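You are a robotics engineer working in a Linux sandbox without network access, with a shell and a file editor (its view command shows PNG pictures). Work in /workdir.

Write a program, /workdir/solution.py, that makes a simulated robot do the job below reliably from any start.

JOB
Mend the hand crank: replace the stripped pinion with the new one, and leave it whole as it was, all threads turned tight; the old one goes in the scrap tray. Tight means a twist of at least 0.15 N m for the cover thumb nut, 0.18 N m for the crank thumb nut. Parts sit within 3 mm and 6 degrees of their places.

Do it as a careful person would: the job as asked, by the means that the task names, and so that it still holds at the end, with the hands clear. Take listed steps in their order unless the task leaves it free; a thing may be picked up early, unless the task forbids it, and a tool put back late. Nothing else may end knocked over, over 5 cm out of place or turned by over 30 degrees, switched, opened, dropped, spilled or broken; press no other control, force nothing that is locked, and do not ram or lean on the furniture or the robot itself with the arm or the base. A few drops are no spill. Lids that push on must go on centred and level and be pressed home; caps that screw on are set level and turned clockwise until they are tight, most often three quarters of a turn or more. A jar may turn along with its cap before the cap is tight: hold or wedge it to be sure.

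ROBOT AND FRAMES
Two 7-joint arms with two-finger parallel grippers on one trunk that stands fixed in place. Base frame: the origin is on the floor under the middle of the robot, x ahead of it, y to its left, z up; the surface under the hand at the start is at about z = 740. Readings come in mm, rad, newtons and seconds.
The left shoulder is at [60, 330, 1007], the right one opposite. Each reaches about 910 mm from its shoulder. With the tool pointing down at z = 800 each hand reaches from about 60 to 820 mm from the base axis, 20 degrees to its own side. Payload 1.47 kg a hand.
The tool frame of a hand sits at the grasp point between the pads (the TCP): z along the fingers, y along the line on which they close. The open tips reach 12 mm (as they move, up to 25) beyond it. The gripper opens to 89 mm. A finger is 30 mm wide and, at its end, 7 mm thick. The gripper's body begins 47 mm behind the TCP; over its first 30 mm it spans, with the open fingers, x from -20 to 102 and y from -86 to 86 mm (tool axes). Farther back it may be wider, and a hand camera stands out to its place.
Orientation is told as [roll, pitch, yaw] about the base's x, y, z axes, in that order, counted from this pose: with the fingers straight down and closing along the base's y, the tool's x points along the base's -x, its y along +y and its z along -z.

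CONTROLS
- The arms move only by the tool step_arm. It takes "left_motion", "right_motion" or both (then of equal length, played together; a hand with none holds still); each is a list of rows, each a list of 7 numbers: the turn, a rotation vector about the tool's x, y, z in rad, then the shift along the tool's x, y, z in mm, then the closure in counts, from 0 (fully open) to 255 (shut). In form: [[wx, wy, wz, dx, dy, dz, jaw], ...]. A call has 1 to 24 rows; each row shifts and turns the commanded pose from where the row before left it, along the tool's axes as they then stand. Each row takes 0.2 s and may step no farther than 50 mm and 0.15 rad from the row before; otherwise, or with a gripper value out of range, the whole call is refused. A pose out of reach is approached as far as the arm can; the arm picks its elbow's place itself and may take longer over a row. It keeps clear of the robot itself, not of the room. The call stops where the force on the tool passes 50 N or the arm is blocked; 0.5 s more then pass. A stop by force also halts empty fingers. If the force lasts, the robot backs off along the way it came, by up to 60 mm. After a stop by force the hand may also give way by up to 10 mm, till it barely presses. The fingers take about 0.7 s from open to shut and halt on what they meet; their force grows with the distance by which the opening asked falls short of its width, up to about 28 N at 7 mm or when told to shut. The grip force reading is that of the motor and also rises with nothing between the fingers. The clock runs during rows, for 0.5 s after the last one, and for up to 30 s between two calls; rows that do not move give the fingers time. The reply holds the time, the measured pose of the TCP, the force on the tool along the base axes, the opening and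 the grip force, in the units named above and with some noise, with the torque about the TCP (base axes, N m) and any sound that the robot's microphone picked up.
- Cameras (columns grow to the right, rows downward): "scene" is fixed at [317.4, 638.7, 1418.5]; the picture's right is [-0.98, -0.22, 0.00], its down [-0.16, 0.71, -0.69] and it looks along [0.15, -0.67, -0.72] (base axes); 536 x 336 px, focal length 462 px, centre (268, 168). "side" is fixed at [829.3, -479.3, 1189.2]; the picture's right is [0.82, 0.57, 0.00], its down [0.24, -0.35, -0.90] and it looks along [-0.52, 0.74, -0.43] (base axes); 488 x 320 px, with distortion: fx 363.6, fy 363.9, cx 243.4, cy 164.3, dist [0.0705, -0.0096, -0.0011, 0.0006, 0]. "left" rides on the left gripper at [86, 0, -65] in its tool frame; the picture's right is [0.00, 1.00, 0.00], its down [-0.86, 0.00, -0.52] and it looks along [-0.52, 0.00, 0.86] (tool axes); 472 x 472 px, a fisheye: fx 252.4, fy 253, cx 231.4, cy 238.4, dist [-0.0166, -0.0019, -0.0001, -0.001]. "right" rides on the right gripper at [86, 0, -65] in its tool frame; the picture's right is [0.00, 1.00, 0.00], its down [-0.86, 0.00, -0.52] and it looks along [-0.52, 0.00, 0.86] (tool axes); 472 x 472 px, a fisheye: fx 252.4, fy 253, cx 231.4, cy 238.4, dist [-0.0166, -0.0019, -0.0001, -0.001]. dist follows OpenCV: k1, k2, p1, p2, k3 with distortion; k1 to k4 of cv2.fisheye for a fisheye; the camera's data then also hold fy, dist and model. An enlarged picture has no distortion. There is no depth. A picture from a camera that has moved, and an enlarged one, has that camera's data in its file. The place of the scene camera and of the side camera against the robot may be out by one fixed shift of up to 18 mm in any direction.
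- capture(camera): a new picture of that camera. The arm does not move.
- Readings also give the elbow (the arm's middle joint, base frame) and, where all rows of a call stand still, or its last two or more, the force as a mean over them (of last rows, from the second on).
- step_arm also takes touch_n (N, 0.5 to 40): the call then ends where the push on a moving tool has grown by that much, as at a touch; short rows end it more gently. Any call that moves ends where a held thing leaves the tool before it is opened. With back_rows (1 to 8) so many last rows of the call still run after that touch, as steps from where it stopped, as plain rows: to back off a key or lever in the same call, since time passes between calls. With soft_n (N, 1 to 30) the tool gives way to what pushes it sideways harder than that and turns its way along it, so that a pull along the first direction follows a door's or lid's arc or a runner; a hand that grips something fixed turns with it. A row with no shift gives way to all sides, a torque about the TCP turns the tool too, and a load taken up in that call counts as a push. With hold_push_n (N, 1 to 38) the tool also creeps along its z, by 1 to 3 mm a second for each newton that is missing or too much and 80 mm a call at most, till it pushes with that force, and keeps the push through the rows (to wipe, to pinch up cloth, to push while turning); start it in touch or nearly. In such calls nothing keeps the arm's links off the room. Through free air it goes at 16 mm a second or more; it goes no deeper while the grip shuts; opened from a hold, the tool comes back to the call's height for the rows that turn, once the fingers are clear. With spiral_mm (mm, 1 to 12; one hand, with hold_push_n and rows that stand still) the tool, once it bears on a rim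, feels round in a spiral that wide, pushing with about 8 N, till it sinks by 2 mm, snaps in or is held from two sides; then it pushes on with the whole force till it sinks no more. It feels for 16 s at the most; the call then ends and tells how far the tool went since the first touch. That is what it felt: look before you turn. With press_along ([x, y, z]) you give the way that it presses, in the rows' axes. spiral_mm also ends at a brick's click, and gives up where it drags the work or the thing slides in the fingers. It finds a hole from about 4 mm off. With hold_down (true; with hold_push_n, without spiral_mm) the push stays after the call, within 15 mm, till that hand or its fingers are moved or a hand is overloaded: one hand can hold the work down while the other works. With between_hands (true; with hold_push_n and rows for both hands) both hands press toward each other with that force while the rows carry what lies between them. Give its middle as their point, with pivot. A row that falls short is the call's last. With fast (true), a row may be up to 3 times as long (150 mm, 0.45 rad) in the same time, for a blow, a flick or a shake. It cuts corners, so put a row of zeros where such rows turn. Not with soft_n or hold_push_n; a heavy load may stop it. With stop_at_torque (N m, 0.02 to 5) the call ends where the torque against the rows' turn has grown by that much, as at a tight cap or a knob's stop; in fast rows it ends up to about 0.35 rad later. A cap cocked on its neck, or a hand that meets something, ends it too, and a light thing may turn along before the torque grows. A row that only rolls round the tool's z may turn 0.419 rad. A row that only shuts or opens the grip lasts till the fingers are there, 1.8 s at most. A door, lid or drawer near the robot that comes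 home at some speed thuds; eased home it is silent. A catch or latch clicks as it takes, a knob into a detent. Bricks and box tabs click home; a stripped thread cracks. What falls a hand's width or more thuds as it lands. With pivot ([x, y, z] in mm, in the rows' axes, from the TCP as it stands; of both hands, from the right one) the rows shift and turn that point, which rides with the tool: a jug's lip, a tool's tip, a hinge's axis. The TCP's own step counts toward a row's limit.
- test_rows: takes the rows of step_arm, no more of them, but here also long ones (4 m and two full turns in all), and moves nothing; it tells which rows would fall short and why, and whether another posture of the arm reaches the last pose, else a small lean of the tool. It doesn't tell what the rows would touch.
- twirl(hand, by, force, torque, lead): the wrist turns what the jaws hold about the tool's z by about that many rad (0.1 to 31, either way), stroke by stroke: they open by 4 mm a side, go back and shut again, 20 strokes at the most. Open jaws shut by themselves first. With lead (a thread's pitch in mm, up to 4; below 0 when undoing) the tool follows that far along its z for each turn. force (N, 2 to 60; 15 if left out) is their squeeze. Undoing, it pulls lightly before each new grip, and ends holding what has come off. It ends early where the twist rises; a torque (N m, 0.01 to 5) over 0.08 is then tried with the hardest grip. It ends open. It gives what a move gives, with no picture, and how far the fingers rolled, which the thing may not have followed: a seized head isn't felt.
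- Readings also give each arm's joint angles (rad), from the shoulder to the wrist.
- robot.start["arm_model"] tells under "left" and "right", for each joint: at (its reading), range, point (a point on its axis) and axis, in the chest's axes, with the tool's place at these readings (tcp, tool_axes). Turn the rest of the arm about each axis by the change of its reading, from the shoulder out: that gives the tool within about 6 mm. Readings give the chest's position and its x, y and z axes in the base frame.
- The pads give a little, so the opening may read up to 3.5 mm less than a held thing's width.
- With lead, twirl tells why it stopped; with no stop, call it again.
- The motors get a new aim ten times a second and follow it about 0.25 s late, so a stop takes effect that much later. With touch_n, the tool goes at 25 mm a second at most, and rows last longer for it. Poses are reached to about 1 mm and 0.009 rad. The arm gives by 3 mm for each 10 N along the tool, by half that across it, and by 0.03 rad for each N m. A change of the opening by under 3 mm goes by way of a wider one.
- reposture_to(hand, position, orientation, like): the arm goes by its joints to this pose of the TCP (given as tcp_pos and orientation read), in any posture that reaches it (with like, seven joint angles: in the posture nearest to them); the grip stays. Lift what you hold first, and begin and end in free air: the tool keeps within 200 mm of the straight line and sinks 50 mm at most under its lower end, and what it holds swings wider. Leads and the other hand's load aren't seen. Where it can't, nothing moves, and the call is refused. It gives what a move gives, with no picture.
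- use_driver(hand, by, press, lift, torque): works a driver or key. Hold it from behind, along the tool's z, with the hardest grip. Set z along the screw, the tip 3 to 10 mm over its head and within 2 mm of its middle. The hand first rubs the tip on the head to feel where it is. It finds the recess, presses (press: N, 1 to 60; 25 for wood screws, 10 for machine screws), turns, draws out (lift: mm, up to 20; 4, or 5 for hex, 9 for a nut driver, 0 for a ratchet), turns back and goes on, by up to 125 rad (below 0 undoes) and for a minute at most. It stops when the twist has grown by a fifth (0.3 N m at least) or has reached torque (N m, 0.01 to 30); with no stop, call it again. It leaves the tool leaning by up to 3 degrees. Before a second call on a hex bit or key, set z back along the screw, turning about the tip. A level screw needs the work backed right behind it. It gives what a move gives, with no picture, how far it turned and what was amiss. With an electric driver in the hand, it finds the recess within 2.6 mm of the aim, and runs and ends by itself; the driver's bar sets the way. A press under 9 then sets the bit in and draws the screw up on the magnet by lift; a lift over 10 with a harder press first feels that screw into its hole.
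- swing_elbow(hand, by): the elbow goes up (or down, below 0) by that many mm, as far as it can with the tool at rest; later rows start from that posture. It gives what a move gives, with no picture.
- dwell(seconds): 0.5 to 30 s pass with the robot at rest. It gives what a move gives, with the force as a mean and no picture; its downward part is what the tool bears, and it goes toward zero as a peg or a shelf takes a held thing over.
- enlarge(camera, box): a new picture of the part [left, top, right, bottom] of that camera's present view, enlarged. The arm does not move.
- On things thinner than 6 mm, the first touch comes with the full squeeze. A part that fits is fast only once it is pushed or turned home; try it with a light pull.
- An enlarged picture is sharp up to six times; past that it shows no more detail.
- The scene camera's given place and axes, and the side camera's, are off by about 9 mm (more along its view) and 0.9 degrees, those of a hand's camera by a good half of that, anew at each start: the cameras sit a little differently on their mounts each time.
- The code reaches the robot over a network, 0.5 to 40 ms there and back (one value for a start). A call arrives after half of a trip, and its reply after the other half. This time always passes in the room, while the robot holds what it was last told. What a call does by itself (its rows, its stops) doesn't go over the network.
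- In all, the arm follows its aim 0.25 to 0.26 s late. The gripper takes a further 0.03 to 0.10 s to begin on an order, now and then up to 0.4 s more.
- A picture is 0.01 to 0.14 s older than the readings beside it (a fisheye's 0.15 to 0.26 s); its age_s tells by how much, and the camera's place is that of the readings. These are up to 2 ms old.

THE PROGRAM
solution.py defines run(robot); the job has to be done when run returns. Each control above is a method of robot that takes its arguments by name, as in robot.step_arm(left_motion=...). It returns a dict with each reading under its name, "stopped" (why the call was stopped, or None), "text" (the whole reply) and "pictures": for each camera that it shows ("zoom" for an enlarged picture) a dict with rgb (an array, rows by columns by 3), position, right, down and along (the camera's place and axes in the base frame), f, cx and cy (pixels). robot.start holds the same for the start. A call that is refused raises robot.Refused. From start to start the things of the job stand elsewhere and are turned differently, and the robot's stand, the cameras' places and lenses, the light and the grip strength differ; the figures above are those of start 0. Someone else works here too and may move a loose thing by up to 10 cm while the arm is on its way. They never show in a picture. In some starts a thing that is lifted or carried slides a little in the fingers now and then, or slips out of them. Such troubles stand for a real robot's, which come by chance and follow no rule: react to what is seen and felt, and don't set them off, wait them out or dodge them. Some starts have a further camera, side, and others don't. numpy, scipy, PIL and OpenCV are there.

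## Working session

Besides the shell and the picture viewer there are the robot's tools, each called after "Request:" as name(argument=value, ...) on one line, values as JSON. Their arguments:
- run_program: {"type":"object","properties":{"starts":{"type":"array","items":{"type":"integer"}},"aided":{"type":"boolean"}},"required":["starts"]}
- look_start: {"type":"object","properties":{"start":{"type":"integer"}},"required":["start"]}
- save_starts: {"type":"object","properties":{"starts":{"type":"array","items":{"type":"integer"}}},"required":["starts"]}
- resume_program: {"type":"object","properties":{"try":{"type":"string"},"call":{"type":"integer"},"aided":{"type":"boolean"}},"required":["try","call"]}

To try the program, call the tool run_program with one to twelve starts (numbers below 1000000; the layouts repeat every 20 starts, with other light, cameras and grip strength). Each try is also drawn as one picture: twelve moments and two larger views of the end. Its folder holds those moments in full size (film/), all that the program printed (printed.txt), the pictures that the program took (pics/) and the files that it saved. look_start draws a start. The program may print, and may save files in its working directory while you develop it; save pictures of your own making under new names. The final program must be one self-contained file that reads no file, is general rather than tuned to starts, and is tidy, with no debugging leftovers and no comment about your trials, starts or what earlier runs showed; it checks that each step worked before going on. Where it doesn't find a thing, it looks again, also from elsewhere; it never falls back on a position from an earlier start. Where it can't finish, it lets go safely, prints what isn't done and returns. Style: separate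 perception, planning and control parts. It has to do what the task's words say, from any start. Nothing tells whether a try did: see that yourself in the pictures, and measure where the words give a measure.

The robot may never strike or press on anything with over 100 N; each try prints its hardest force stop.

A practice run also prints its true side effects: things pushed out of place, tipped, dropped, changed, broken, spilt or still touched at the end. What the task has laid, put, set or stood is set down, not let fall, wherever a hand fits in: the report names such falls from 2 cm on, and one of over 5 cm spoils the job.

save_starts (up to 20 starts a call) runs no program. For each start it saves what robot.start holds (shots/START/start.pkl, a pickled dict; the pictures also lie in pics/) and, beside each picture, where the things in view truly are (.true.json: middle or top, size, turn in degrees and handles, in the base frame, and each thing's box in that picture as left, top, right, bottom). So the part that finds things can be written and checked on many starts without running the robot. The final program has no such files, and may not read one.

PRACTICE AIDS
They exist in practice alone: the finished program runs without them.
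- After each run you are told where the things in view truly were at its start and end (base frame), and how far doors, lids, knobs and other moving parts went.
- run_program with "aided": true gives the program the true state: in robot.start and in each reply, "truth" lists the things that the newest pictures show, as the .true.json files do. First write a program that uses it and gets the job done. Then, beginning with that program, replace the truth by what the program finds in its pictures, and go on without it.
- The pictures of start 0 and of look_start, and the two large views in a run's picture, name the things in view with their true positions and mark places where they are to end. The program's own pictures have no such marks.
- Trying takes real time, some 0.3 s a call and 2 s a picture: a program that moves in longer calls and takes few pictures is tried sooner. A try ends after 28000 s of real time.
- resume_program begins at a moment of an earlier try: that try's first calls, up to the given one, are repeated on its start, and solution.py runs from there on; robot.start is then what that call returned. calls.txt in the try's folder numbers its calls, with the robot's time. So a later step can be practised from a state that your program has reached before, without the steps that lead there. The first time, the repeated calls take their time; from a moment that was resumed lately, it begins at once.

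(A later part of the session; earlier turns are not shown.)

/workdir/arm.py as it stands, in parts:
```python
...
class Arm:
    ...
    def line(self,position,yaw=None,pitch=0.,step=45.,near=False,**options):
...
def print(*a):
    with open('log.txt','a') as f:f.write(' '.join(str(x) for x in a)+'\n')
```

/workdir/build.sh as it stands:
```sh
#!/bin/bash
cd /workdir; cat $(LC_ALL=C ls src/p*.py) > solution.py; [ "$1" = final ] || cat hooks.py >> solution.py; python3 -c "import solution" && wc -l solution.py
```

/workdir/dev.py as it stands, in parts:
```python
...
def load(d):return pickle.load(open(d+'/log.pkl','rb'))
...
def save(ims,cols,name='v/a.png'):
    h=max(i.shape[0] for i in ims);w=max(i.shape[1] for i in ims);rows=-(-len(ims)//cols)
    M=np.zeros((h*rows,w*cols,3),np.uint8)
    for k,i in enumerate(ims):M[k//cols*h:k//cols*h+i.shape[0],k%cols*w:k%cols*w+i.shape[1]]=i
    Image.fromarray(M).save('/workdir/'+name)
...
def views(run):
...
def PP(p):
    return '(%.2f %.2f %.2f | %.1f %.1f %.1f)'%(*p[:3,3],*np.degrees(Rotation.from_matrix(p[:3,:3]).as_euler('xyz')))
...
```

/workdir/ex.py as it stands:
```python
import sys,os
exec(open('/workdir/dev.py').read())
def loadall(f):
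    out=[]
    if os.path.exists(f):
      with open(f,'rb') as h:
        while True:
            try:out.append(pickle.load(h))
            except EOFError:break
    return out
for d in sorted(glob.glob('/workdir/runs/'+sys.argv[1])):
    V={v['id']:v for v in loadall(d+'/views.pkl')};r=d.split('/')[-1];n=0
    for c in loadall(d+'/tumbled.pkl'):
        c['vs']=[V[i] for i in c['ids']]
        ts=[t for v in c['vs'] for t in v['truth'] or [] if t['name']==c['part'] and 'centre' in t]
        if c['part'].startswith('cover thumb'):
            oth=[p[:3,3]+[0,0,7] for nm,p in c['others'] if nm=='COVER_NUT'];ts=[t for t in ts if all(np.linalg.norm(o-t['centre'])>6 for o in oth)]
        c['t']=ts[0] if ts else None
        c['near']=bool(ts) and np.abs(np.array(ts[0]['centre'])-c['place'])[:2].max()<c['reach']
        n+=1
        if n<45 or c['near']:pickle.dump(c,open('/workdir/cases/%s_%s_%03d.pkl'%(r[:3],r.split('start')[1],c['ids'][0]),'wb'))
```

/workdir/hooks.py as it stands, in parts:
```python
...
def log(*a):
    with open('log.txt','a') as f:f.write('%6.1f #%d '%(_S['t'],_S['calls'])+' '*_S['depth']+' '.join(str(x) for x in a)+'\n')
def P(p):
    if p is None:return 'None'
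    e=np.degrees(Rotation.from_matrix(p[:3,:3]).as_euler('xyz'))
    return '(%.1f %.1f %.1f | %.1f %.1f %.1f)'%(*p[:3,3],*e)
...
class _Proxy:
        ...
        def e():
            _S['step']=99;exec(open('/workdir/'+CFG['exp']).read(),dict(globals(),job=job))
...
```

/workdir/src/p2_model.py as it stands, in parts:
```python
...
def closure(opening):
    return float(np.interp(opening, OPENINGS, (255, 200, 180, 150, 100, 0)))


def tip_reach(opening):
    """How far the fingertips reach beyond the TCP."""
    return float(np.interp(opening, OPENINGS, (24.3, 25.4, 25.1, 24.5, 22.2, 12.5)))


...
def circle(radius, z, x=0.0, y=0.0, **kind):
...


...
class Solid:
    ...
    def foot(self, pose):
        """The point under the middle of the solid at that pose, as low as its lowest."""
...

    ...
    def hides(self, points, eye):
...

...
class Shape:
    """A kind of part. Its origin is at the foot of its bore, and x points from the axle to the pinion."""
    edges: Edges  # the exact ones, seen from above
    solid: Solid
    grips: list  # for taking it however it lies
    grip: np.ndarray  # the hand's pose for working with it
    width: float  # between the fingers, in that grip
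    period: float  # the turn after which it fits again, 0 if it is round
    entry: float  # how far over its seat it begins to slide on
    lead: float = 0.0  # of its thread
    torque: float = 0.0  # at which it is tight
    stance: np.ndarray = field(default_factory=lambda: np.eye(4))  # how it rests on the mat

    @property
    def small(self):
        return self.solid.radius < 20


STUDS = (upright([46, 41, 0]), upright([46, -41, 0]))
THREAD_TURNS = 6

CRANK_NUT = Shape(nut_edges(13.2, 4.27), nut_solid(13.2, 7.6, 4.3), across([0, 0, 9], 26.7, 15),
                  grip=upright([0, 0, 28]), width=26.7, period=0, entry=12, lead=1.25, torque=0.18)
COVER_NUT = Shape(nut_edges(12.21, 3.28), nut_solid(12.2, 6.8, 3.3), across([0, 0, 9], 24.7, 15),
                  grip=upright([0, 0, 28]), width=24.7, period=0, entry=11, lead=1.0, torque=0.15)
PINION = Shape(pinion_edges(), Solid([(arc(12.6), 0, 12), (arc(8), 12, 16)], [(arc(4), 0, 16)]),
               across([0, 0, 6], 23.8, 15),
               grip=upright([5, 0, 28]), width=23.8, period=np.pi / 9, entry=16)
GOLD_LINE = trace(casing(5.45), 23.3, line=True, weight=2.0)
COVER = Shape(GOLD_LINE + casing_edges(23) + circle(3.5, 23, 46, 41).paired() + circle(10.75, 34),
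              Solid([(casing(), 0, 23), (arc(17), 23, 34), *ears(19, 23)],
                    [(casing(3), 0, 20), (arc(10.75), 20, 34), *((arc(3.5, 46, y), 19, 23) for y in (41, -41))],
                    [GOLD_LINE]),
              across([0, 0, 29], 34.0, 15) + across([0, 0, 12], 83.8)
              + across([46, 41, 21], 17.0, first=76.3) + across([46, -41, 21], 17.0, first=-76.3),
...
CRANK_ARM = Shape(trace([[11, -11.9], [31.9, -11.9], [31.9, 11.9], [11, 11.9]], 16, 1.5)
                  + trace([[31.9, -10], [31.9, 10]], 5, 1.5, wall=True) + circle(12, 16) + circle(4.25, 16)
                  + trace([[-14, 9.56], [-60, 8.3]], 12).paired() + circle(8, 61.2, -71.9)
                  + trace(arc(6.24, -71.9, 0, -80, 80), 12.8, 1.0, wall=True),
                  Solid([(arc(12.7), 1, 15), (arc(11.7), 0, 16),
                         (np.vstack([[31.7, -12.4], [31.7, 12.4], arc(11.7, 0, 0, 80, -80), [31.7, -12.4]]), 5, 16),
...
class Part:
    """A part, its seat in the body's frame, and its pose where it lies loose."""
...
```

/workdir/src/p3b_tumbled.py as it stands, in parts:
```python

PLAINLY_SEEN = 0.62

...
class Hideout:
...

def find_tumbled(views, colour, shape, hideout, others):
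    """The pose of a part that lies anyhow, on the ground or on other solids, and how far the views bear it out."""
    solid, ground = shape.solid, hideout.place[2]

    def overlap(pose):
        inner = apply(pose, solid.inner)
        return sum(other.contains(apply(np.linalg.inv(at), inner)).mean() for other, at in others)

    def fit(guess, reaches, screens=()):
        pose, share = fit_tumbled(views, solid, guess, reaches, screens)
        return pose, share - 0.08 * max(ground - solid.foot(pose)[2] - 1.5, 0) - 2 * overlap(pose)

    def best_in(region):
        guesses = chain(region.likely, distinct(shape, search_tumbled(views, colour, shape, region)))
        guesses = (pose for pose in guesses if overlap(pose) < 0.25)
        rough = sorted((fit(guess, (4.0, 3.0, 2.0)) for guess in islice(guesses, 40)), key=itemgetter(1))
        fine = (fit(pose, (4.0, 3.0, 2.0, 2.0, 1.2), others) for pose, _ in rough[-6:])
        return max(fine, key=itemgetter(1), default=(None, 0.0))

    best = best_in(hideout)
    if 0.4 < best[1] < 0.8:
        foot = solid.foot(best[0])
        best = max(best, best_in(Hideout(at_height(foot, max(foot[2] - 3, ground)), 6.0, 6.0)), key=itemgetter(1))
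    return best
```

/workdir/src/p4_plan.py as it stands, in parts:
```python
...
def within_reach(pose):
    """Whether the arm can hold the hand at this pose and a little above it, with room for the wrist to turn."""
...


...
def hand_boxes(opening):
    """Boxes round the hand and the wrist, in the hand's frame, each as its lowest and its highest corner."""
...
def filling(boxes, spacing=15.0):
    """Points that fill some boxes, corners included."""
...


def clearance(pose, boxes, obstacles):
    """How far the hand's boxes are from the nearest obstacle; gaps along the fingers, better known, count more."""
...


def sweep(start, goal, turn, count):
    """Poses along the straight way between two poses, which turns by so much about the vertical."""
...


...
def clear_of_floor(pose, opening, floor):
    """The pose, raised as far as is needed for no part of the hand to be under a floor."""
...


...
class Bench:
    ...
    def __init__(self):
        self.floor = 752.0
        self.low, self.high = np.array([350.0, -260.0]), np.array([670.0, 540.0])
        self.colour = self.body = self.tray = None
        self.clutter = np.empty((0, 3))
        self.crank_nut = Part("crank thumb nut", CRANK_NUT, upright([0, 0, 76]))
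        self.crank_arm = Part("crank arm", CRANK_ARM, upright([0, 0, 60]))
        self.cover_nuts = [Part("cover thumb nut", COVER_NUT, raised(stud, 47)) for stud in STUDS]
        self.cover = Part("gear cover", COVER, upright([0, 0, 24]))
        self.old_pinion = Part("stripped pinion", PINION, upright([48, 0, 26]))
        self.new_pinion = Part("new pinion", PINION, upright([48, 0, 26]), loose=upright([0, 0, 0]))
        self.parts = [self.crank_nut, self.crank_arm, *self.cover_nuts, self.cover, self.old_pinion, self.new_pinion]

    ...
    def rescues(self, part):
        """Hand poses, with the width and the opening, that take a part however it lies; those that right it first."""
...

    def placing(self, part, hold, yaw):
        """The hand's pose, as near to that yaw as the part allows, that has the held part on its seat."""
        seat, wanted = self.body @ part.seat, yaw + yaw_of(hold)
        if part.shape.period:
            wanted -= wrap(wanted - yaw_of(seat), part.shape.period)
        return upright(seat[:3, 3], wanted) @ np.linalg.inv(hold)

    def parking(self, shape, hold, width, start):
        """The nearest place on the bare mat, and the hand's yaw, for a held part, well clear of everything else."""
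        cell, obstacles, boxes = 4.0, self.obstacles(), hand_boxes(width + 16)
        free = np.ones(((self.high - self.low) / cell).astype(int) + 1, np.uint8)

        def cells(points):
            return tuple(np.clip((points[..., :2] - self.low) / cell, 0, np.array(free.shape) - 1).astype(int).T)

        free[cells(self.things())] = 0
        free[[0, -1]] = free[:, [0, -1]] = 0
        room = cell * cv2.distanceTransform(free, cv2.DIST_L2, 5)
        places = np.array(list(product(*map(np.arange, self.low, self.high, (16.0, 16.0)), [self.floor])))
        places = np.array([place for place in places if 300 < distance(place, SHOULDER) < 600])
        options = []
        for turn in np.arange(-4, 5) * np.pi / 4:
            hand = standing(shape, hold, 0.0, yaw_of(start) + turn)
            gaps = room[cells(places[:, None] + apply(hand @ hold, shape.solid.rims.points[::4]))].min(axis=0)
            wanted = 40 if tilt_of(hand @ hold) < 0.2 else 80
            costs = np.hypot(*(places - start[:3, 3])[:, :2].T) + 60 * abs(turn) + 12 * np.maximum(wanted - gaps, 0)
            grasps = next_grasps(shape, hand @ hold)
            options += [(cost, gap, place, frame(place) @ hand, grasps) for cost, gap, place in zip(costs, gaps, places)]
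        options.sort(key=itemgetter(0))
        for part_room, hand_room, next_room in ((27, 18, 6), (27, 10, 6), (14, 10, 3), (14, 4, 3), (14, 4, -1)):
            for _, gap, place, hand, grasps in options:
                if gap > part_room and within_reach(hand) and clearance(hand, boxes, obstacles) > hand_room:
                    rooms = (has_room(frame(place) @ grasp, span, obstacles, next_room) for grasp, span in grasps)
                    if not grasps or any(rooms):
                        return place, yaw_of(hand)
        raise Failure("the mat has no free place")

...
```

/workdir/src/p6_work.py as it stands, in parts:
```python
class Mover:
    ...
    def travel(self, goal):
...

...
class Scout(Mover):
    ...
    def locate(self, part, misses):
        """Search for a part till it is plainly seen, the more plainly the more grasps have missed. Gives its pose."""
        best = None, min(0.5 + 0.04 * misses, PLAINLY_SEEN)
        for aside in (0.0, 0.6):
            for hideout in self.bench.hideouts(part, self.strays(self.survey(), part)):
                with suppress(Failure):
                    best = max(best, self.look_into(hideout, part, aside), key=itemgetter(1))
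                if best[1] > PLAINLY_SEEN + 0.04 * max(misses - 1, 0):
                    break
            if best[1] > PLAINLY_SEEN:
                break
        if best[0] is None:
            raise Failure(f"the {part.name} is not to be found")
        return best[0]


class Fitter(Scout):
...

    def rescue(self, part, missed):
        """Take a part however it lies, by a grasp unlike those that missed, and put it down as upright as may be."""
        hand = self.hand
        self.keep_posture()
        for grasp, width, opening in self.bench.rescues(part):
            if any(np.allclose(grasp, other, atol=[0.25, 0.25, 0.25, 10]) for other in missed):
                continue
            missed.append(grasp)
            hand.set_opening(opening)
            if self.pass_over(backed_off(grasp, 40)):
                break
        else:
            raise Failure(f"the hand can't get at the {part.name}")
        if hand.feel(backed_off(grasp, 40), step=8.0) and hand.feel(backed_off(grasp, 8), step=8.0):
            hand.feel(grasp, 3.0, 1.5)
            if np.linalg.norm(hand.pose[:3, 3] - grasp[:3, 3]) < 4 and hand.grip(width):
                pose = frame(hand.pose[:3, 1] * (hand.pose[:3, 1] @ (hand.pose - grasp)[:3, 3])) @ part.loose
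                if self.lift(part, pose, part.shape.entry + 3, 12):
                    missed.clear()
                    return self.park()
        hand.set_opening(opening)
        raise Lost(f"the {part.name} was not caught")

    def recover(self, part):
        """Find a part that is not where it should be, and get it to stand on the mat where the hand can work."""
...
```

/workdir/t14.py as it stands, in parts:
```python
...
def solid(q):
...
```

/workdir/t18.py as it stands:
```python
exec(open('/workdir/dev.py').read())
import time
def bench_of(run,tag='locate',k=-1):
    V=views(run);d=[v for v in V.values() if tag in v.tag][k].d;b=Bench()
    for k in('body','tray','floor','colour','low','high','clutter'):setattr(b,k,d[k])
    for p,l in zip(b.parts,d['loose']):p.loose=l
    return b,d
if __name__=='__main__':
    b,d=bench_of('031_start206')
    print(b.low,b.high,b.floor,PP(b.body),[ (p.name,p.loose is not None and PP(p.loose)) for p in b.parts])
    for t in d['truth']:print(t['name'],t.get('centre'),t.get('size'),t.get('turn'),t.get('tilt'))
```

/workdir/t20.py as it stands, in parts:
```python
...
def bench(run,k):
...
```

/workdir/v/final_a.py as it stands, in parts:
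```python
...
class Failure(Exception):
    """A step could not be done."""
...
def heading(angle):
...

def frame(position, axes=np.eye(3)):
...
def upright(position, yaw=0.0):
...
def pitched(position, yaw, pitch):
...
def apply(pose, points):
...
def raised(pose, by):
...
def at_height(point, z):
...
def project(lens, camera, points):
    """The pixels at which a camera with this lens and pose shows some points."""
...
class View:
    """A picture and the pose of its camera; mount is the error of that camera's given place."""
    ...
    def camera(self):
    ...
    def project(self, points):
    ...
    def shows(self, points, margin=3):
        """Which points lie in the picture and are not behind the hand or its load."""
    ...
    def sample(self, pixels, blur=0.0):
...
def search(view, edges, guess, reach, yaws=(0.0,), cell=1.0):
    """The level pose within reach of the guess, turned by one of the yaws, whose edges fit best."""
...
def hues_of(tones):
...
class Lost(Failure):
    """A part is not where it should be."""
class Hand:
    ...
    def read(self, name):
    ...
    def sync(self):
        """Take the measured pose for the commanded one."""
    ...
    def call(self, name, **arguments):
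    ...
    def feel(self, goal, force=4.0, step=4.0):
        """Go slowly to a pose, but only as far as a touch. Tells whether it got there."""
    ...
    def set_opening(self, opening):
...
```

```bash
cd /workdir && cat > t21.py <<'EOF'
exec(open('/workdir/dev.py').read())
import re,sys,os
def loadall(f):
    out=[]
    if os.path.exists(f):
      with open(f,'rb') as h:
        while True:
            try:out.append(pickle.load(h))
            except EOFError:break
    return out
SH={'crank thumb nut':CRANK_NUT,'cover thumb nut':COVER_NUT,'crank arm':CRANK_ARM,'gear cover':COVER,'stripped pinion':PINION,'new pinion':PINION}
out=[]
for d in sorted(glob.glob('runs/02[4-7]_*')+glob.glob('runs/03[1-3]_*')):
    if not os.path.exists(d+'/tumbled.pkl'):continue
    C={c['ids'][0]:c for c in loadall(d+'/tumbled.pkl')};V={v['id']:v for v in loadall(d+'/views.pkl')}
    L=open(d+'/log.txt').read().split('\n')
    for n,l in enumerate(L):
        m=re.search(r'find_tumbled v(\d+).* m=(\S+) (.*)= \((.*)\|(.*)\)',l)
        if not m or float(m.group(2))<.5 or int(m.group(1)) not in C:continue
        c=C[int(m.group(1))];pose=frame(np.array(m.group(4).split(),float),Rotation.from_euler('xyz',np.array(m.group(5).split(),float),degrees=True).as_matrix())
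        sh=SH[c['part']]
        if not sh.small:continue
        others=[(getattr(globals()[k],'solid',globals()[k]),p) for k,p in c['others']];T=[]
        for i in c['ids']:
            v=V[i];v=View(dict(v['picture'],rgb=cv2.imdecode(v['picture']['rgb'],1)),v['mount'],v['hand'],v['opening'])
            pts=apply(pose,sh.solid.inner);ok=v.shows(pts)
            for o,at in others:ok&=~o.hides(apply(np.linalg.inv(at),pts),apply(np.linalg.inv(at),v.camera[:3,3]))
            T.append(v.sample(v.project(pts)[None],1.0)[0][ok])
        T=np.vstack(T);e=re.search(r'err (\d+)',l)
        out.append(dict(run=d[5:],id=c['ids'][0],part=c['part'],m=float(m.group(2)),err=int(e.group(1)) if e else None,tones=T,colour=V[c['ids'][0]]['colour'],pose=pose,behind=c['place'][2]<745))
pickle.dump(out,open('hues.pkl','wb'));print(len(out))
EOF
python3 t21.py; python3 - <<'EOF'
import pickle,numpy as np,cv2
from PIL import Image
O=pickle.load(open('/workdir/hues.pkl','rb'))
ims=[]
for part in('stripped pinion','new pinion','crank thumb nut','cover thumb nut'):
    im=np.full((440,300,3),255,np.uint8);f=lambda h:(int(60+h[0]*130),int(140-h[1]*200))
    cv2.line(im,f((0,-2)),f((0,2)),(200,200,200));cv2.line(im,f((-2,0)),f((2,0)),(200,200,200));cv2.putText(im,part,(3,14),0,.45,(0,0,0))
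    for k in(.5,1):cv2.line(im,f((k,-2)),f((k,2)),(235,235,235));cv2.line(im,f((-2,-k)),f((2,-k)),(235,235,235))
    for o in O:
        if o['part']!=part or not len(o['tones']):continue
        h=np.median(o['tones'][:,::2]-o['tones'][:,1:2],axis=0)-o['colour']
        col=(0,160,0) if (o['err'] is not None and o['err']<4) else (255,0,0) if o['err'] is not None else (0,0,255) if o['m']>.7 else (255,150,0) if o['behind'] else (120,120,120)
        cv2.circle(im,f(h),3 if o['m']>.6 else 1,col,1)
    ims.append(im)
Image.fromarray(np.hstack(ims)).save('/workdir/v/a.png')
EOF
```

```text
371
```

View /workdir/v/a.png

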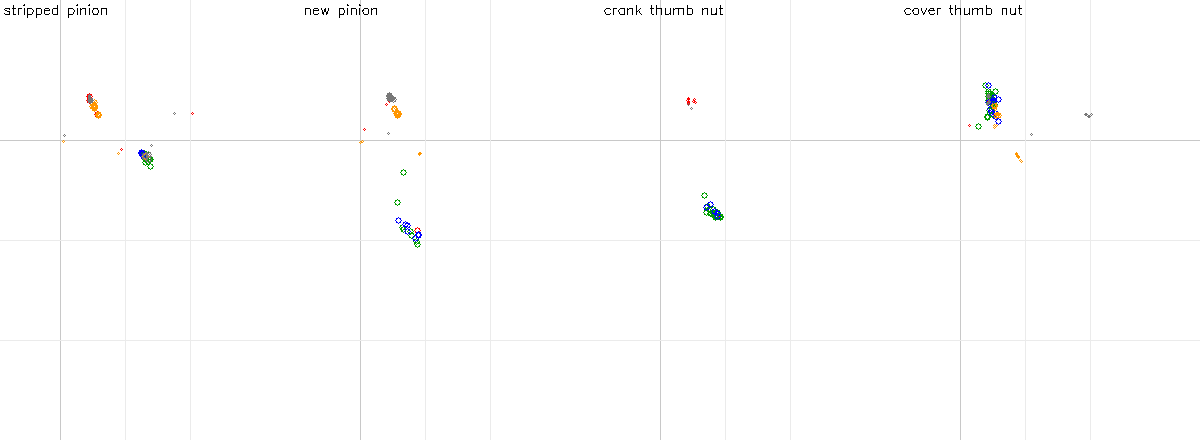

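```bash
cd /workdir && sed -i 's/        if not sh.small:continue\n//; /if not sh.small:continue/d' t21.py && python3 t21.py && python3 - <<'EOF'
import pickle,numpy as np
O=pickle.load(open('/workdir/hues.pkl','rb'))
H={'stripped pinion':(.67,-.08),'new pinion':(.36,-.42),'crank thumb nut':(.39,-.36)}
for part in('stripped pinion','new pinion','crank thumb nut','cover thumb nut','crank arm','gear cover'):
    rows=[]
    for o in O:
        if o['part']!=part or not len(o['tones']):continue
        h=np.median(o['tones'][:,::2]-o['tones'][:,1:2],axis=0)-o['colour'];d=np.linalg.norm(h-H.get(part,(.24,.18)))
        m=o['m']-.5*max(d-.15,0);rows.append((m,d,o))
    rows.sort(key=lambda r:r[0]);print(part)
    print('  ',' '.join('%.2f%s%s%s'%(m,'' if o['err'] is None else 'T' if o['err']<4 else 'F','b' if o['behind'] else '','(d%.2f)'%d if d>.15 else '') for m,d,o in rows if m>.53))
EOF
```

```text
423
stripped pinion
   0.54 0.54 0.55 0.59 0.60T 0.61Tb 0.61b 0.61 0.62T 0.63T 0.63Tb 0.63Tb 0.63Tb 0.63T 0.64Tb 0.64Tb 0.64T 0.64T 0.64 0.64b 0.64 0.65Tb 0.65T 0.65T 0.66b 0.66 0.67b 0.67 0.68T 0.72T 0.73 0.74 0.74 0.75T 0.75 0.76 0.77 0.77 0.78T 0.78 0.79 0.80T 0.82T
new pinion
   0.63F 0.71T(d0.26) 0.72 0.73T 0.73 0.73b 0.73b 0.74 0.76T 0.76T 0.76T 0.77T 0.78 0.81T 0.82 0.85T
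crank thumb nut
   0.73T 0.76T 0.79T 0.81 0.83Tb 0.84F 0.85T 0.86T 0.86T 0.86T 0.87T 0.87T 0.87T 0.88T 0.88T 0.88T 0.88T 0.88Tb 0.88T 0.88b 0.88b 0.89T 0.89T 0.89Tb 0.89Tb 0.89 0.90T 0.90Tb 0.90T 0.90T 0.90T 0.90
cover thumb nut
   0.54F 0.54b 0.54 0.54 0.54 0.54b 0.55b 0.55 0.55b 0.55b 0.55b 0.56b 0.56 0.57T 0.57F 0.57b 0.57 0.58F 0.58b 0.58b 0.58b 0.59F 0.59b 0.59 0.59b 0.59 0.60F 0.60b 0.61b 0.62b 0.62b 0.64b 0.65b 0.65b 0.66b 0.74T 0.75T 0.75T 0.77T 0.77T 0.77 0.77 0.80T 0.81T 0.83T 0.83Tb 0.83T 0.84T 0.85T 0.85T 0.85 0.86T 0.86T 0.86Tb 0.86T 0.86b 0.86b 0.86 0.87T 0.87 0.87 0.88T 0.88T 0.88T 0.88T 0.88T 0.88T 0.88T 0.89T 0.89T 0.89Tb 0.89Tb 0.89T 0.89 0.89 0.89 0.89 0.89b 0.90T 0.90T 0.90T 0.90 0.90
crank arm
   0.71T 0.74 0.76T 0.77T 0.77T 0.78T 0.78T 0.79T 0.80T 0.80T 0.81T 0.81T 0.81T 0.81T 0.81T 0.81T 0.82T 0.82T 0.82T 0.82T 0.82T 0.82T 0.82T 0.82T 0.82 0.82 0.83T 0.83T 0.83T 0.83T 0.83T 0.83T 0.84T 0.85T 0.86T
gear cover
   0.59 0.69 0.76 0.77T 0.77T 0.77T 0.77T 0.77T 0.78T 0.79T 0.79T 0.79T 0.80T 0.80T 0.80T 0.80T 0.80
```

```bash
cd /workdir && python3 - <<'EOF'
def rep(a,b):
    global s
    assert s.count(a)==1,(s.count(a),a)
    s=s.replace(a,b)
p='src/p2_model.py';s=open(p).read()
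rep('''    stance: np.ndarray = field(default_factory=lambda: np.eye(4))  # how it rests on the mat
''','''    stance: np.ndarray = field(default_factory=lambda: np.eye(4))  # how it rests on the mat
    hue: tuple = (0.24, 0.18)  # less the mat's; grey unless given
    whole: float = 1.0  # the share of its outline that is not worn away
''')
rep('''period=0, entry=12, lead=1.25, torque=0.18)''','''period=0, entry=12, lead=1.25, torque=0.18, hue=BRASS)''')
rep('''period=np.pi / 9, entry=16)
''','''period=np.pi / 9, entry=16, hue=BRASS)
STRIPPED_PINION = replace(PINION, hue=BROWN, whole=0.85)
''')
rep('''THREAD_TURNS = 6
''','''THREAD_TURNS = 6
BRASS, BROWN = (0.38, -0.38), (0.67, -0.08)
''')
open(p,'w').write(s)

p='src/p3b_tumbled.py';s=open(p).read()
rep('PLAINLY_SEEN = 0.62','PLAINLY_SEEN = 0.68')
rep('''def find_tumbled(''','''def hue_seen(views, solid, pose, others):
    """The median hue that some views show, past some other solids, within a solid's outline."""
    points, tones = apply(pose, solid.inner), []
    for view in views:
        shown = view.shows(points)
        for other, at in others:
            shown &= ~other.hides(*(apply(np.linalg.inv(at), p) for p in (points, view.camera[:3, 3])))
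        tones.extend(view.sample(view.project(points)[None], 1.0)[0, shown])
    return np.median(hues_of(np.array(tones)), axis=0) if tones else np.zeros(2)


def find_tumbled(''')
rep('''        return pose, share - 0.08 * max(ground - solid.foot(pose)[2] - 1.5, 0) - 2 * overlap(pose)
''','''        sunk = max(ground - solid.foot(pose)[2] - 1.5, 0)
        discoloured = max(np.linalg.norm(hue_seen(views, solid, pose, screens) - colour - shape.hue) - 0.2, 0)
        return pose, share / shape.whole - 0.08 * sunk - 2 * overlap(pose) - 0.7 * discoloured * bool(screens)
''')
open(p,'w').write(s)

p='src/p4_plan.py';s=open(p).read()
rep('Part("stripped pinion", PINION,','Part("stripped pinion", STRIPPED_PINION,')
rep('''            options += [(cost, gap, place, frame(place) @ hand, grasps) for cost, gap, place in zip(costs, gaps, places)]
        options.sort(key=itemgetter(0))
        for part_room, hand_room, next_room in ((27, 18, 6), (27, 10, 6), (14, 10, 3), (14, 4, 3), (14, 4, -1)):
            for _, gap, place, hand, grasps in options:
''','''            options += [(cost, gap, place, hand, grasps) for cost, gap, place in zip(costs, gaps, places)]
        options.sort(key=itemgetter(0))
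        for part_room, hand_room, next_room in ((27, 18, 6), (27, 10, 6), (14, 10, 3), (14, 4, 3), (14, 4, -1)):
            for _, gap, place, hand, grasps in options:
                hand = frame(place) @ hand
''')
rep('''    def placing(self''','''    def nudging(self, part):
        """The hand's pose with the shut fingertips on a cramped part, and a shift that drags it to more room."""
        skin, obstacles = apply(part.loose, part.shape.solid.skin), self.obstacles(without=part)
        top = skin[skin[:, 2] > skin[:, 2].max() - 2].mean(axis=0)
        walls = cKDTree(obstacles[obstacles[:, 2] > skin[:, 2].min() + 3, :2])
        shift = max((30 * heading(angle) for angle in np.arange(16) * np.pi / 8),
                    key=lambda way: min(walls.query((skin + way)[:, :2])[0].mean(), (top + way)[0] - self.low[0]))
        scored = []
        for share, yaw, pitch in product((0.0, 0.25), np.arange(24) * np.pi / 12, (0.0, -0.3, 0.3, -0.6)):
            pose = pitched(top + share * shift, yaw, pitch) @ frame([0, 0, tip_reach(0)])
            way = [pose, raised(pose, 20), raised(pose, 50), frame(shift) @ pose]
            if all(map(within_reach, way)):
                room = min(clearance(step, hand_boxes(0), obstacles) for step in way)
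                scored += [(min(room, 6) - 4 * (share + abs(pitch)), pose)] * int(room > 1)
        if not scored:
            raise Failure(f"the hand can't get at the {part.name}")
        return max(scored, key=itemgetter(0))[1], shift

    def placing(self''')
open(p,'w').write(s)

p='src/p6_work.py';s=open(p).read()
rep('min(0.5 + 0.04 * misses, PLAINLY_SEEN)','min(0.55 + 0.05 * misses, PLAINLY_SEEN)')
rep('''        else:
            raise Failure(f"the hand can't get at the {part.name}")
''','''        else:
            missed.clear()
            self.nudge(part)
            raise Lost(f"the {part.name} was pushed along")
''')
rep('''    def rescue(self''','''    def nudge(self, part):
        """Drag a part that the fingers can't get round out of its corner, with their tips on top of it."""
        hand = self.hand
        pose, shift = self.bench.nudging(part)
        hand.set_opening(0)
        self.travel(raised(pose, 40))
        if hand.feel(raised(pose, 12), step=8.0) and not hand.feel(raised(pose, -8), 3.0, 1.5):
            hand.feel(frame(shift - [0, 0, 2]) @ hand.aim, force=12)

    def rescue(self''')
open(p,'w').write(s)
EOF
cat > t19.py <<'EOF'
from t18 import *
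b,d=bench_of('033_start219');part=b.crank_nut;part.loose=frame([534.7,47.2,757.6],Rotation.from_euler('xyz',[18.9,38.1,108.1],degrees=True).as_matrix())
t0=time.time();p,s=b.nudging(part);print(PP(p),s,clearance(p,hand_boxes(0),b.obstacles(without=part)),time.time()-t0)
t0=time.time();print(list(islice(b.rescues(part),1)),time.time()-t0)
EOF
python3 t19.py; sed -n '120,135p' runs/033_start219/log.txt | cut -c1-200; sed -n '105,116p' runs/033_start219/calls.txt
```

```text
(523.05 50.65 798.54 | 0.0 17.2 -165.0) [-21.21  21.21   0.  ] 6.460161788450152 4.2194390296936035
[] 31.81803584098816
 166.1 #109   > lift crank thumb nut (560.0 -5.9 836.1 | 0.0 0.0 115.1) 8 4
 168.4 #110    . r9 touch=4 [560.0, -6.1, 872.1] [-0.    0.   -1.14] F [0.3, 0.1, -0.4] T 0.01 w 26.8 j [ 1.   0.6 -0.5  2.4]  
 168.4 #110   < lift  = True
 168.4 #110  > park 
 168.4 #110   < parking CRANK_NUT (0.0 -0.0 -27.4 | -0.1 0.1 -0.0) 26.80 (560.0 -5.9 871.8 | 0 = [[506.57 117.   751.9 ] 2.01]
 168.4 #110   > set_down [506.57 117.   751.9 ] 2.01
 169.3 #111    . r1  [559.0, -6.2, 899.5] [-0.    0.   -1.14] F [0.0, 0.2, -0.3] T 0.02 w 26.8 j [ 1.   0.6 -0.5  2.4]  
 169.3 #111    CHAOS drop crank thumb nut row 2/6 (542.2 35.1 883.6 | -0.1 0.1 115.0)
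 170.8 #112    . r5  [514.5, 97.4, 910.0] [ 0.    0.   -1.14] F [0.0, 0.7, -0.4] T 0.01 w 36.5 j [ 1.   0.2 -0.6  2.4]  
 170.8 #112    !! set_down Lost chaos in take_off/park/set_down
 170.8 #112 > recover crank thumb nut
 170.8 #112  > stand_back 
 171.8 #113    . r1  [514.8, 97.4, 910.3] [ 0.    0.   -1.14] F [-0.4, 0.1, 0.2] T 0.0 w 45.5 j [ 1.   0.2 -0.6  2.4]  
 173.9 #114   . r6 touch=10 [514.8, 96.0, 951.5] [ 0.    0.   -1.14] F [-0.1, -0.6, -0.2] T -0.02 w 45.5 j [ 1.   0.2 -0.6  2.4]  
 175.1 #115   . r1  [514.8, 96.0, 951.4] [ 0.    0.   -1.14] F [-1.4, 0.0, 0.7] T 0.02 w 88.8 j [ 1.   0.2 -0.6  2.4]  
 175.1 #115  > locate crank thumb nut 0
105 161.1 s dwell
106 161.1 s enlarge
107 161.9 s step_arm
108 162.9 s step_arm
109 166.1 s step_arm
110 168.4 s step_arm
111 169.3 s step_arm
112 170.8 s step_arm
113 171.8 s step_arm
114 173.9 s step_arm
115 175.1 s step_arm
116 175.9 s step_arm
```

```bash
cd /workdir && sed -i 's/hue_seen(views, solid, pose, screens)/hue_seen(views, solid, pose, others)/; s/ - 0.7 \* discoloured \* bool(screens)/ - 0.7 * discoloured/' src/p3b_tumbled.py && sed -i "s/'stripped pinion':PINION/'stripped pinion':STRIPPED_PINION/" t13.py && (timeout 570 python3 t13.py '*' "c['near'] and c['shape'].small" > o0.txt 2>&1; sort -k2,2 -k3,3 o0.txt | awk '{printf "%s %s %s %s %s; ", $1,substr($2,1,5),$3,$5,$7} END{print ""}' | fold -w 4000)
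```

```text
~~~^^^^^^^^^    ; File "/wor line in ; File "<str line in ; KeyError: 'near   ; Traceback (most recent last): ; flt=eval('lambda c:'+s for in if; 
```

```bash
cd /workdir && (timeout 570 python3 t13.py '*' "c.get('near') and c['shape'].small" > o0.txt 2>&1; sort -k2,2 -k3,3 o0.txt | awk '{printf "%s %s %s %s %s; ", $1,substr($2,1,3),substr($3,3),$5,$7} END{print ""}' | fold -w 4000)
```

```text
031_204_132 cov 0.75 t180/180 e1; 031_210_069 cov 0.75 t180/179 e1; 031_212_136 cov 0.75 t180/179 e0; 027_60_166 cov 0.77 t180/180 e1; 031_216_153 cov 0.77 t180/178 e1; 027_64_067 cov 0.80 t90/91 e1; 031_216_160 cov 0.80 t90/89 e1; 027_60_141 cov 0.81 t90/90 e1; 027_78_077 cov 0.81 t63/62 e1; 031_211_146 cov 0.82 t0/1 e1; 031_203_153 cov 0.84 t0/0 e1; 027_68_064 cov 0.85 t0/1 e0; 027_73_156 cov 0.85 t0/1 e0; 031_211_079 cov 0.85 t0/0 e0; 027_61_061 cov 0.86 t0/0 e0; 027_67_073 cov 0.86 t0/1 e1; 027_73_132 cov 0.87 t45/45 e1; 031_201_153 cov 0.87 t29/29 e1; 031_208_158 cov 0.87 t0/1 e1; 031_212_057 cov 0.87 t0/0 e1; 027_67_057 cov 0.88 t0/1 e1; 027_68_048 cov 0.88 t0/0 e1; 027_68_136 cov 0.88 t0/0 e0; 027_74_043 cov 0.88 t0/0 e1; 031_212_114 cov 0.88 t0/0 e0; 031_216_131 cov 0.88 t0/1 e1; 031_217_057 cov 0.88 t0/1 e1; 027_73_074 cov 0.89 t0/1 e0; 031_208_225 cov 0.89 t27/26 e1; 031_208_279 cov 0.89 t36/35 e1; 031_217_126 cov 0.89 t0/1 e1; 031_204_066 cov 0.90 t0/1 e0; 031_210_047 cov 0.90 t0/2 e1; 031_216_057 cov 0.90 t0/1 e1; 031_203_039 cra 0.41 t0/77 e20; 027_60_023 cra 0.72 t180/179 e1; 031_204_023 cra 0.76 t180/179 e1; 027_68_023 cra 0.79 t180/179 e1; 031_208_071 cra 0.84 t113/115 e1; 027_67_023 cra 0.85 t42/42 e1; 031_210_196 cra 0.85 t0/0 e1; 031_204_030 cra 0.86 t90/92 e1; 027_73_190 cra 0.87 t0/1 e1; 031_208_132 cra 0.87 t90/91 e1; 031_208_138 cra 0.87 t0/1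 e1; 027_63_023 cra 0.88 t0/1 e1; 027_68_178 cra 0.88 t0/0 e0; 027_73_023 cra 0.88 t0/1 e0; 031_203_071 cra 0.88 t0/0 e2; 027_60_030 cra 0.89 t90/90 e1; 027_61_023 cra 0.89 t0/0 e0; 027_67_029 cra 0.89 t42/42 e1; 027_73_184 cra 0.89 t90/90 e1; 027_78_031 cra 0.89 t3/3 e1; 031_204_036 cra 0.89 t0/1 e2; 031_204_195 cra 0.89 t0/1 e2; 031_206_071 cra 0.89 t0/1 e1; 031_208_125 cra 0.89 t113/114 e1; 031_216_190 cra 0.89 t0/1 e0; 031_201_071 cra 0.90 t0/1 e1; 031_211_031 cra 0.92 t0/0 e1; 031_211_119 new 0.67 t35/37 e1; 027_68_100 new 0.76 t0/1 e1; 031_210_090 new 0.77 t0/1 e1; 031_211_125 new 0.77 t0/1 e1; 027_67_115 new 0.79 t0/1 e1; 027_78_113 new 0.80 t0/1 e1; 027_60_101 new 0.81 t90/92 e1; 027_60_107 new 0.81 t90/91 e1; 031_203_226 str 0.56 t0/114 e17; 031_203_188 str 0.57 t0/110 e18; 031_203_270 str 0.64 t0/88 e22; 031_212_076 str 0.70 t0/1 e1; 031_216_086 str 0.70 t180/178 e1; 031_201_274 str 0.72 t0/9 e2; 031_216_070 str 0.73 t180/179 e1; 027_68_083 str 0.75 t0/1 e1; 031_203_294 str 0.76 t0/2 e1; 031_211_092 str 0.76 t180/163 e3; 031_203_220 str 0.77 t0/2 e1; 031_211_104 str 0.77 t0/2 e1; 031_201_542 str 0.78 t0/9 e2; 027_78_098 str 0.79 t0/2 e1; 031_217_076 str 0.79 t0/2 e0; 031_201_332 str 0.80 t0/8 e1; 027_67_100 str 0.81 t0/5 e2; 031_201_220 str 0.81 t0/9 e1; 031_201_390 str 0.81 t0/7 e1; 031_201_596 str 0.81 t0/9 e1; 027_73_105 str 0.86 t0/5 e1; 031_204_103 str 0.86 t90/90 e2; 031_211_098 str 0.92 t90/89 e1; 031_217_070 str 0.93 t90/91 e1; 031_216_093 str 0.95 t90/92 e1; 
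```

```bash
cd /workdir && python3 ex.py '033_start207' && timeout 500 python3 t13.py '033_207*' "c['part'].startswith('str')" 2>&1 | sort | awk '{printf "%s %s; ", substr($1,9),substr($3,3)} END{print ""}'; cat > exp_rec.py <<'EOF'
w=job.fitter;h=w.hand;b=w.bench
h.call('dwell',seconds=0.5);h.sync();h.jaw=closure(h.opening)
b.crank_nut.loose=upright([542,35,b.floor])
w.recover(b.crank_nut)
log('RESULT',P(b.crank_nut.loose))
EOF
echo '{"resume":[["033_start219",1]],"exp":"exp_rec.py","last":1}' > cfg.json; ./build.sh
```

```text
068 0.17; 072 0.21; 076 0.69; 080 0.38; 084 0.58; 088 0.73; 092 0.70; 096 0.42; 100 0.50; 104 0.48; 108 0.67; 112 0.12; 116 0.15; 120 0.36; 124 0.24; 128 0.17; 132 0.47; 136 0.35; 140 0.50; 144 0.25; 148 0.51; 152 0.48; 156 0.59; 162 0.23; 166 0.54; 170 0.57; 174 0.38; 178 0.53; 182 0.46; 186 0.25; 190 0.11; 194 0.05; 198 0.36; 202 0.46; 206 0.36; 210 0.24; 214 0.19; 218 0.09; 222 0.05; 226 0.41; 230 0.40; 234 0.43; 
2122 solution.py
```

Request:
resume_program(try="033_start219", call=112)

```text
start 219: the program ran to its end; ended at 996 s after 308 calls; force stops 0; side effects: none; picture: runs/034_start219/film.png
truly, at the start (base frame, mm): hand crank body middle [560.0, -7.0, 796.0], turned -94.0 degrees; new pinion middle [607.0, 179.0, 760.0], turned -179.0 degrees; gear cover middle [559.0, -19.0, 793.0], turned -94.0 degrees; crank arm middle [562.0, 19.0, 843.0], turned -94.0 degrees; cover thumb nut middle [516.0, -49.0, 806.0], turned -94.0 degrees; cover thumb nut middle [598.0, -55.0, 806.0], turned -94.0 degrees; crank thumb nut middle [560.0, -6.0, 835.0], turned -94.0 degrees; scrap top [503.0, -203.0, 756.0], turned 180.0 degrees; scrap tray middle [503.0, -203.0, 763.0], turned 180.0 degrees;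 hand crank board middle [575.0, 40.0, 755.0], turned -90.0 degrees
truly, at the end (base frame, mm): hand crank body middle [560.0, -7.0, 796.0], turned -94.0 degrees; new pinion middle [607.0, 179.0, 760.0], turned -179.0 degrees; gear cover middle [559.0, -19.0, 793.0], turned -94.0 degrees; crank arm middle [562.0, 20.0, 842.0], turned -94.0 degrees; cover thumb nut middle [516.0, -49.0, 806.0], turned -94.0 degrees; cover thumb nut middle [598.0, -55.0, 806.0], turned -94.0 degrees; crank thumb nut middle [536.0, 52.0, 762.0], turned 126.0 degrees; scrap top [503.0, -203.0, 756.0], turned 180.0 degrees; hand crank board middle [575.0, 40.0, 755.0], turned -90.0 degrees; scrap tray middle [503.0, -203.0, 763.0], turned 180.0 degrees; hand crank leaflet middle [865.0, 69.0, 873.0], turned -92.0 degrees; folded blue shorts middle [520.0, -672.0, 763.0], turned -90.0 degrees; folded blue shorts middle [506.0, -680.0, 747.0], turned -91.0 degrees
Stopped: the crank thumb nut can't be set upright. Not done: exp.
```

```bash
cd /workdir && grep -n "> nudge" -A9 runs/034_start219/log.txt | sed 's/  */ /g' | cut -c1-200 | head -24; grep "< locate" runs/034_start219/log.txt; python3 t13.py '033_207_092*' True;  python3 t13.py '033_207_108*' True
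```

```text
19: 197.2 #63 > nudge crank thumb nut
20- 228.8 #64 . r1 [528.0, 55.3, 909.0] [0. 0. 1.42] F [0.5, 0.0, 0.5] T 0.02 w 0.2 j [ 0.7 0.3 -0.2 -1.2] 
21- 232.0 #65 . r13 [520.8, 52.8, 905.7] [-0. -0.3 0. ] F [-0.6, -0.6, 0.5] T -0.01 w 0.2 j [ 0.6 0.1 -0. -2.4] 
22- 236.4 #66 . r12 touch=4.0 [521.3, 52.0, 810.9] [-0. -0.3 0. ] F [0.8, 0.2, 0.6] T 0.04 w 0.2 j [ 0.7 0.3 -0.1 -2.3] 
23- 239.0 #67 . r14 touch=3.0 [520.4, 52.2, 798.0] [-0. -0.3 0. ] F [0.3, 0.7, -1.2] T 0.0 w 0.2 j [ 0.7 0.4 -0.1 -2.2] STOP stopped in row 10 (left hand): the force on the tool changed by as much as 
24- 241.1 #68 . r8 touch=12 [499.7, 74.6, 795.7] [-0. -0.3 0. ] F [-0.2, 0.9, -0.2] T 0.01 w 0.2 j [ 0.7 0.3 -0.1 -2.2] 
25- 241.1 #68 !! rescue Lost the crank thumb nut was pushed along in recover/rescue
26- 241.1 #68 > stand_back 
27- 243.3 #69 . r6 touch=10 [500.3, 73.2, 836.4] [-0. -0.3 0. ] F [0.0, 0.1, 0.0] T 0.0 w 0.2 j [ 0.6 0.2 -0.1 -2.3] 
28- 244.3 #70 . r2 [499.7, 74.5, 912.6] [-0. -0.3 0. ] F [0.6, -0.1, -0.4] T 0.01 w 0.2 j [ 0.6 0. -0.1 -2.4] 
--
45: 273.4 #92 > nudge crank thumb nut
46- 304.8 #93 . r1 [528.9, 55.6, 909.1] [-0. 0. 1.42] F [1.1, -0.7, -0.3] T 0.04 w 0.2 j [ 0.5 0.3 0.1 -1.2] 
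47- 308.0 #94 . r13 [520.1, 51.9, 905.4] [ 0. -0.3 0. ] F [0.3, 0.8, 0.0] T -0.01 w 0.2 j [ 0.4 0.1 0.2 -2.3] 
48- 312.4 #95 . r12 touch=4.0 [521.9, 51.7, 810.5] [ 0. -0.3 0. ] F [-0.1, -0.6, -0.3] T -0.02 w 0.2 j [ 0.5 0.3 0.1 -2.2] 
49- 315.1 #96 . r14 touch=3.0 [519.9, 53.7, 797.8] [ 0. -0.3 0. ] F [-0.8, 0.7, 0.1] T -0.01 w 0.2 j [ 0.5 0.4 0.1 -2.1] STOP stopped in row 11 (left hand): the force on the tool changed by as much as
50- 317.2 #97 . r8 touch=12 [499.9, 75.4, 795.2] [ 0. -0.3 0. ] F [0.1, 0.2, -0.3] T 0.02 w 0.2 j [ 0.5 0.3 0.1 -2.1] 
51- 317.2 #97 !! rescue Lost the crank thumb nut was pushed along in recover/rescue
52- 317.2 #97 > stand_back 
53- 319.4 #98 . r6 touch=10 [500.1, 74.4, 836.1] [ 0. -0.3 0. ] F [0.2, -0.1, 0.3] T 0.04 w 0.2 j [ 0.4 0.2 0.1 -2.2] 
54- 320.4 #99 . r2 [499.7, 74.5, 912.1] [ 0. -0.3 0. ] F [-1.1, -0.1, -1.0] T -0.01 w 0.2 j [ 0.4 0. 0.2 -2.4] 
--
71: 349.7 #121 > nudge crank thumb nut
72- 381.1 #122 . r1 [529.8, 55.0, 907.4] [-0. -0. 1.42] F [-0.2, 0.5, -0.4] T 0.01 w 0.0 j [ 0.2 0.3 0.3 -1.1] 
 197.2 #63  < locate  = (533.2 47.5 757.2 | 34.6 23.2 142.3)
 273.4 #92  < locate  = (533.5 47.6 757.4 | 14.5 38.5 104.7)
 349.7 #121  < locate  = (533.5 47.5 757.2 | 13.3 38.8 102.4)
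 428.1 #151  < locate  = (533.6 47.6 757.2 | 21.5 35.4 115.9)
 508.5 #182  < locate  = (533.9 47.5 757.3 | 13.0 39.1 102.3)
 586.4 #211  < locate  = (534.2 47.4 757.4 | 8.2 40.1 95.2)
 679.7 #244  < locate  = (534.5 47.6 757.1 | 19.0 36.5 113.5)
 758.0 #273  < locate  = (534.7 47.6 757.4 | 6.4 40.1 93.2)
 851.8 #306  < locate  = (535.0 47.6 756.9 | -3.7 40.2 78.4)
 929.7 #336  < locate  = (535.2 47.5 757.1 | 12.1 38.4 103.0)
033_207_092 strippe m=0.70 none 12s
033_207_108 strippe m=0.67 none 13s
```

```bash
cd /workdir && python3 - <<'EOF'
def rep(a,b):
    global s
    assert s.count(a)==1,(s.count(a),a)
    s=s.replace(a,b)
p='src/p4_plan.py';s=open(p).read()
i=s.index('    def nudging(self');j=s.index('    def placing(self')
s=s[:i]+'''    def nudging(self, part):
        """The poses between which the shut fingertips push a cramped part to where it has more room."""
        skin, others = apply(part.loose, part.shape.solid.skin), self.obstacles(without=part)
        walls, boxes = cKDTree(others[others[:, 2] > skin[:, 2].min() + 3, :2]), hand_boxes(0)
        obstacles, options = np.vstack([others, skin]), []
        for angle, depth in product(np.arange(24) * np.pi / 12, (4.0, 8.0)):
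            way, level = heading(angle), skin[:, 2].max() - depth
            rear = min(skin[skin[:, 2] > level] @ way)
            middle = skin[skin[:, 2] > level].mean(axis=0)
            contact = at_height(middle + (rear - middle @ way) * way, level)
            room = min(walls.query((skin + 20 * way)[:, :2])[0].mean(), (contact + 20 * way)[0] - self.low[0])
            for turn, pitch in product(np.arange(8) * np.pi / 4, (0.0, -0.3, 0.3)):
                pose = clear_of_floor(pitched(contact - [0, 0, 50], angle + turn, pitch), 0, level)
                tips = apply(pose, filling(boxes[-4:-2, :, :] * [1, 1, 0] - [0, 0, tip_reach(0)], np.inf))
                start = frame((contact @ way - (tips @ way).max() - 3) * way + (contact - tips.mean(axis=0)) * [1, 1, 0] * 0) @ pose
                options.append((room + depth - 10 * abs(pitch), start, frame(28 * way) @ start))
        for _, start, end in sorted(options, key=itemgetter(0), reverse=True):
            if (within_reach(start) and within_reach(end)
                    and all(clearance(raised(start, by), boxes, obstacles) > 1.5 for by in (0, 20, 50))
                    and all(clearance(pose, boxes, others) > 1.5 for pose in sweep(start, end, 0.0, 3))):
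                return start, end
        raise Failure(f"the hand can't get at the {part.name}")

'''+s[j:]
i=s.index('            rear = min(skin');j=s.index('        for _, start, end in sorted(options')
s=s[:i]+'''            crown = skin[skin[:, 2] > level]
            rear = at_height(crown.mean(axis=0) + min((crown - crown.mean(axis=0)) @ way) * way, level)
            room = min(walls.query((skin + 20 * way)[:, :2])[0].mean(), rear[0] + 20 * way[0] - self.low[0])
            for turn, pitch in product(np.arange(4) * np.pi / 2, (0.0, -0.3, 0.3)):
                tip = rear - (12 + 7 * abs(np.cos(turn))) * way + [0, 0, 8 * abs(pitch)]
                start = pitched(tip, angle + turn, pitch) @ frame([0, 0, tip_reach(0)])
                options.append((room + depth - 10 * abs(pitch), start, frame(28 * way) @ start))
'''+s[j:]
open(p,'w').write(s)
p='src/p6_work.py';s=open(p).read()
i=s.index('    def nudge(self');j=s.index('    def rescue(self')
s=s[:i]+'''    def nudge(self, part):
        """Push a part that the fingers can't get round out of its corner."""
        start, end = self.bench.nudging(part)
        self.hand.set_opening(0)
        self.travel(raised(start, 40))
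        if self.hand.feel(raised(start, 8), step=8.0):
            self.hand.feel(start, 3.0, 1.5)
            self.hand.feel(frame((end - start)[:3, 3]) @ self.hand.aim)

'''+s[j:]
open(p,'w').write(s)
EOF
cat > t19.py <<'EOF'
from t18 import *
b,d=bench_of('033_start219');part=b.crank_nut;part.loose=frame([534.7,47.2,757.6],Rotation.from_euler('xyz',[18.9,38.1,108.1],degrees=True).as_matrix())
t0=time.time();p,s=b.nudging(part);print(PP(p),PP(s),clearance(p,hand_boxes(0),b.obstacles(without=part)),time.time()-t0)
EOF
python3 t19.py
```

```text
Traceback (most recent call last):
  File "/workdir/t19.py", line 3, in <module>
    t0=time.time();p,s=b.nudging(part);print(PP(p),PP(s),clearance(p,hand_boxes(0),b.obstacles(without=part)),time.time()-t0)
                       ~~~~~~~~~^^^^^^
  File "/workdir/src/p4_plan.py", line 302, in nudging
    raise Failure(f"the hand can't get at the {part.name}")
t18.Failure: the hand can't get at the crank thumb nut
```

```bash
cd /workdir && python3 - <<'EOF'
def rep(a,b):
    global s
    assert s.count(a)==1,(s.count(a),a)
    s=s.replace(a,b)
p='src/p4_plan.py';s=open(p).read()
rep('''            for turn, pitch in product(np.arange(4) * np.pi / 2, (0.0, -0.3, 0.3)):
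                tip = rear - (12 + 7 * abs(np.cos(turn))) * way + [0, 0, 8 * abs(pitch)]
                start = pitched(tip, angle + turn, pitch) @ frame([0, 0, tip_reach(0)])
                options.append((room + depth - 10 * abs(pitch), start, frame(28 * way) @ start))
''','''            for turn, pitch, aside in product(np.arange(4) * np.pi / 2, (0.0, -0.35, 0.35), (0, -12, 12)):
                tip = apply(upright(rear, angle), [-12 - 7 * abs(np.cos(turn)), aside, 8 * abs(pitch)])
                start = pitched(tip, angle + turn, pitch) @ frame([0, 0, tip_reach(0)])
                options.append((room + depth - 10 * abs(pitch) - 0.3 * abs(aside), start, frame(28 * way) @ start))
''')
open(p,'w').write(s)
EOF
python3 t19.py 2>&1 | tail -1
```

```text
(496.68 49.49 793.84 | 0.0 20.1 -165.0) (523.73 56.74 793.84 | 0.0 20.1 -165.0) 19.523518090666506 7.763800382614136
```

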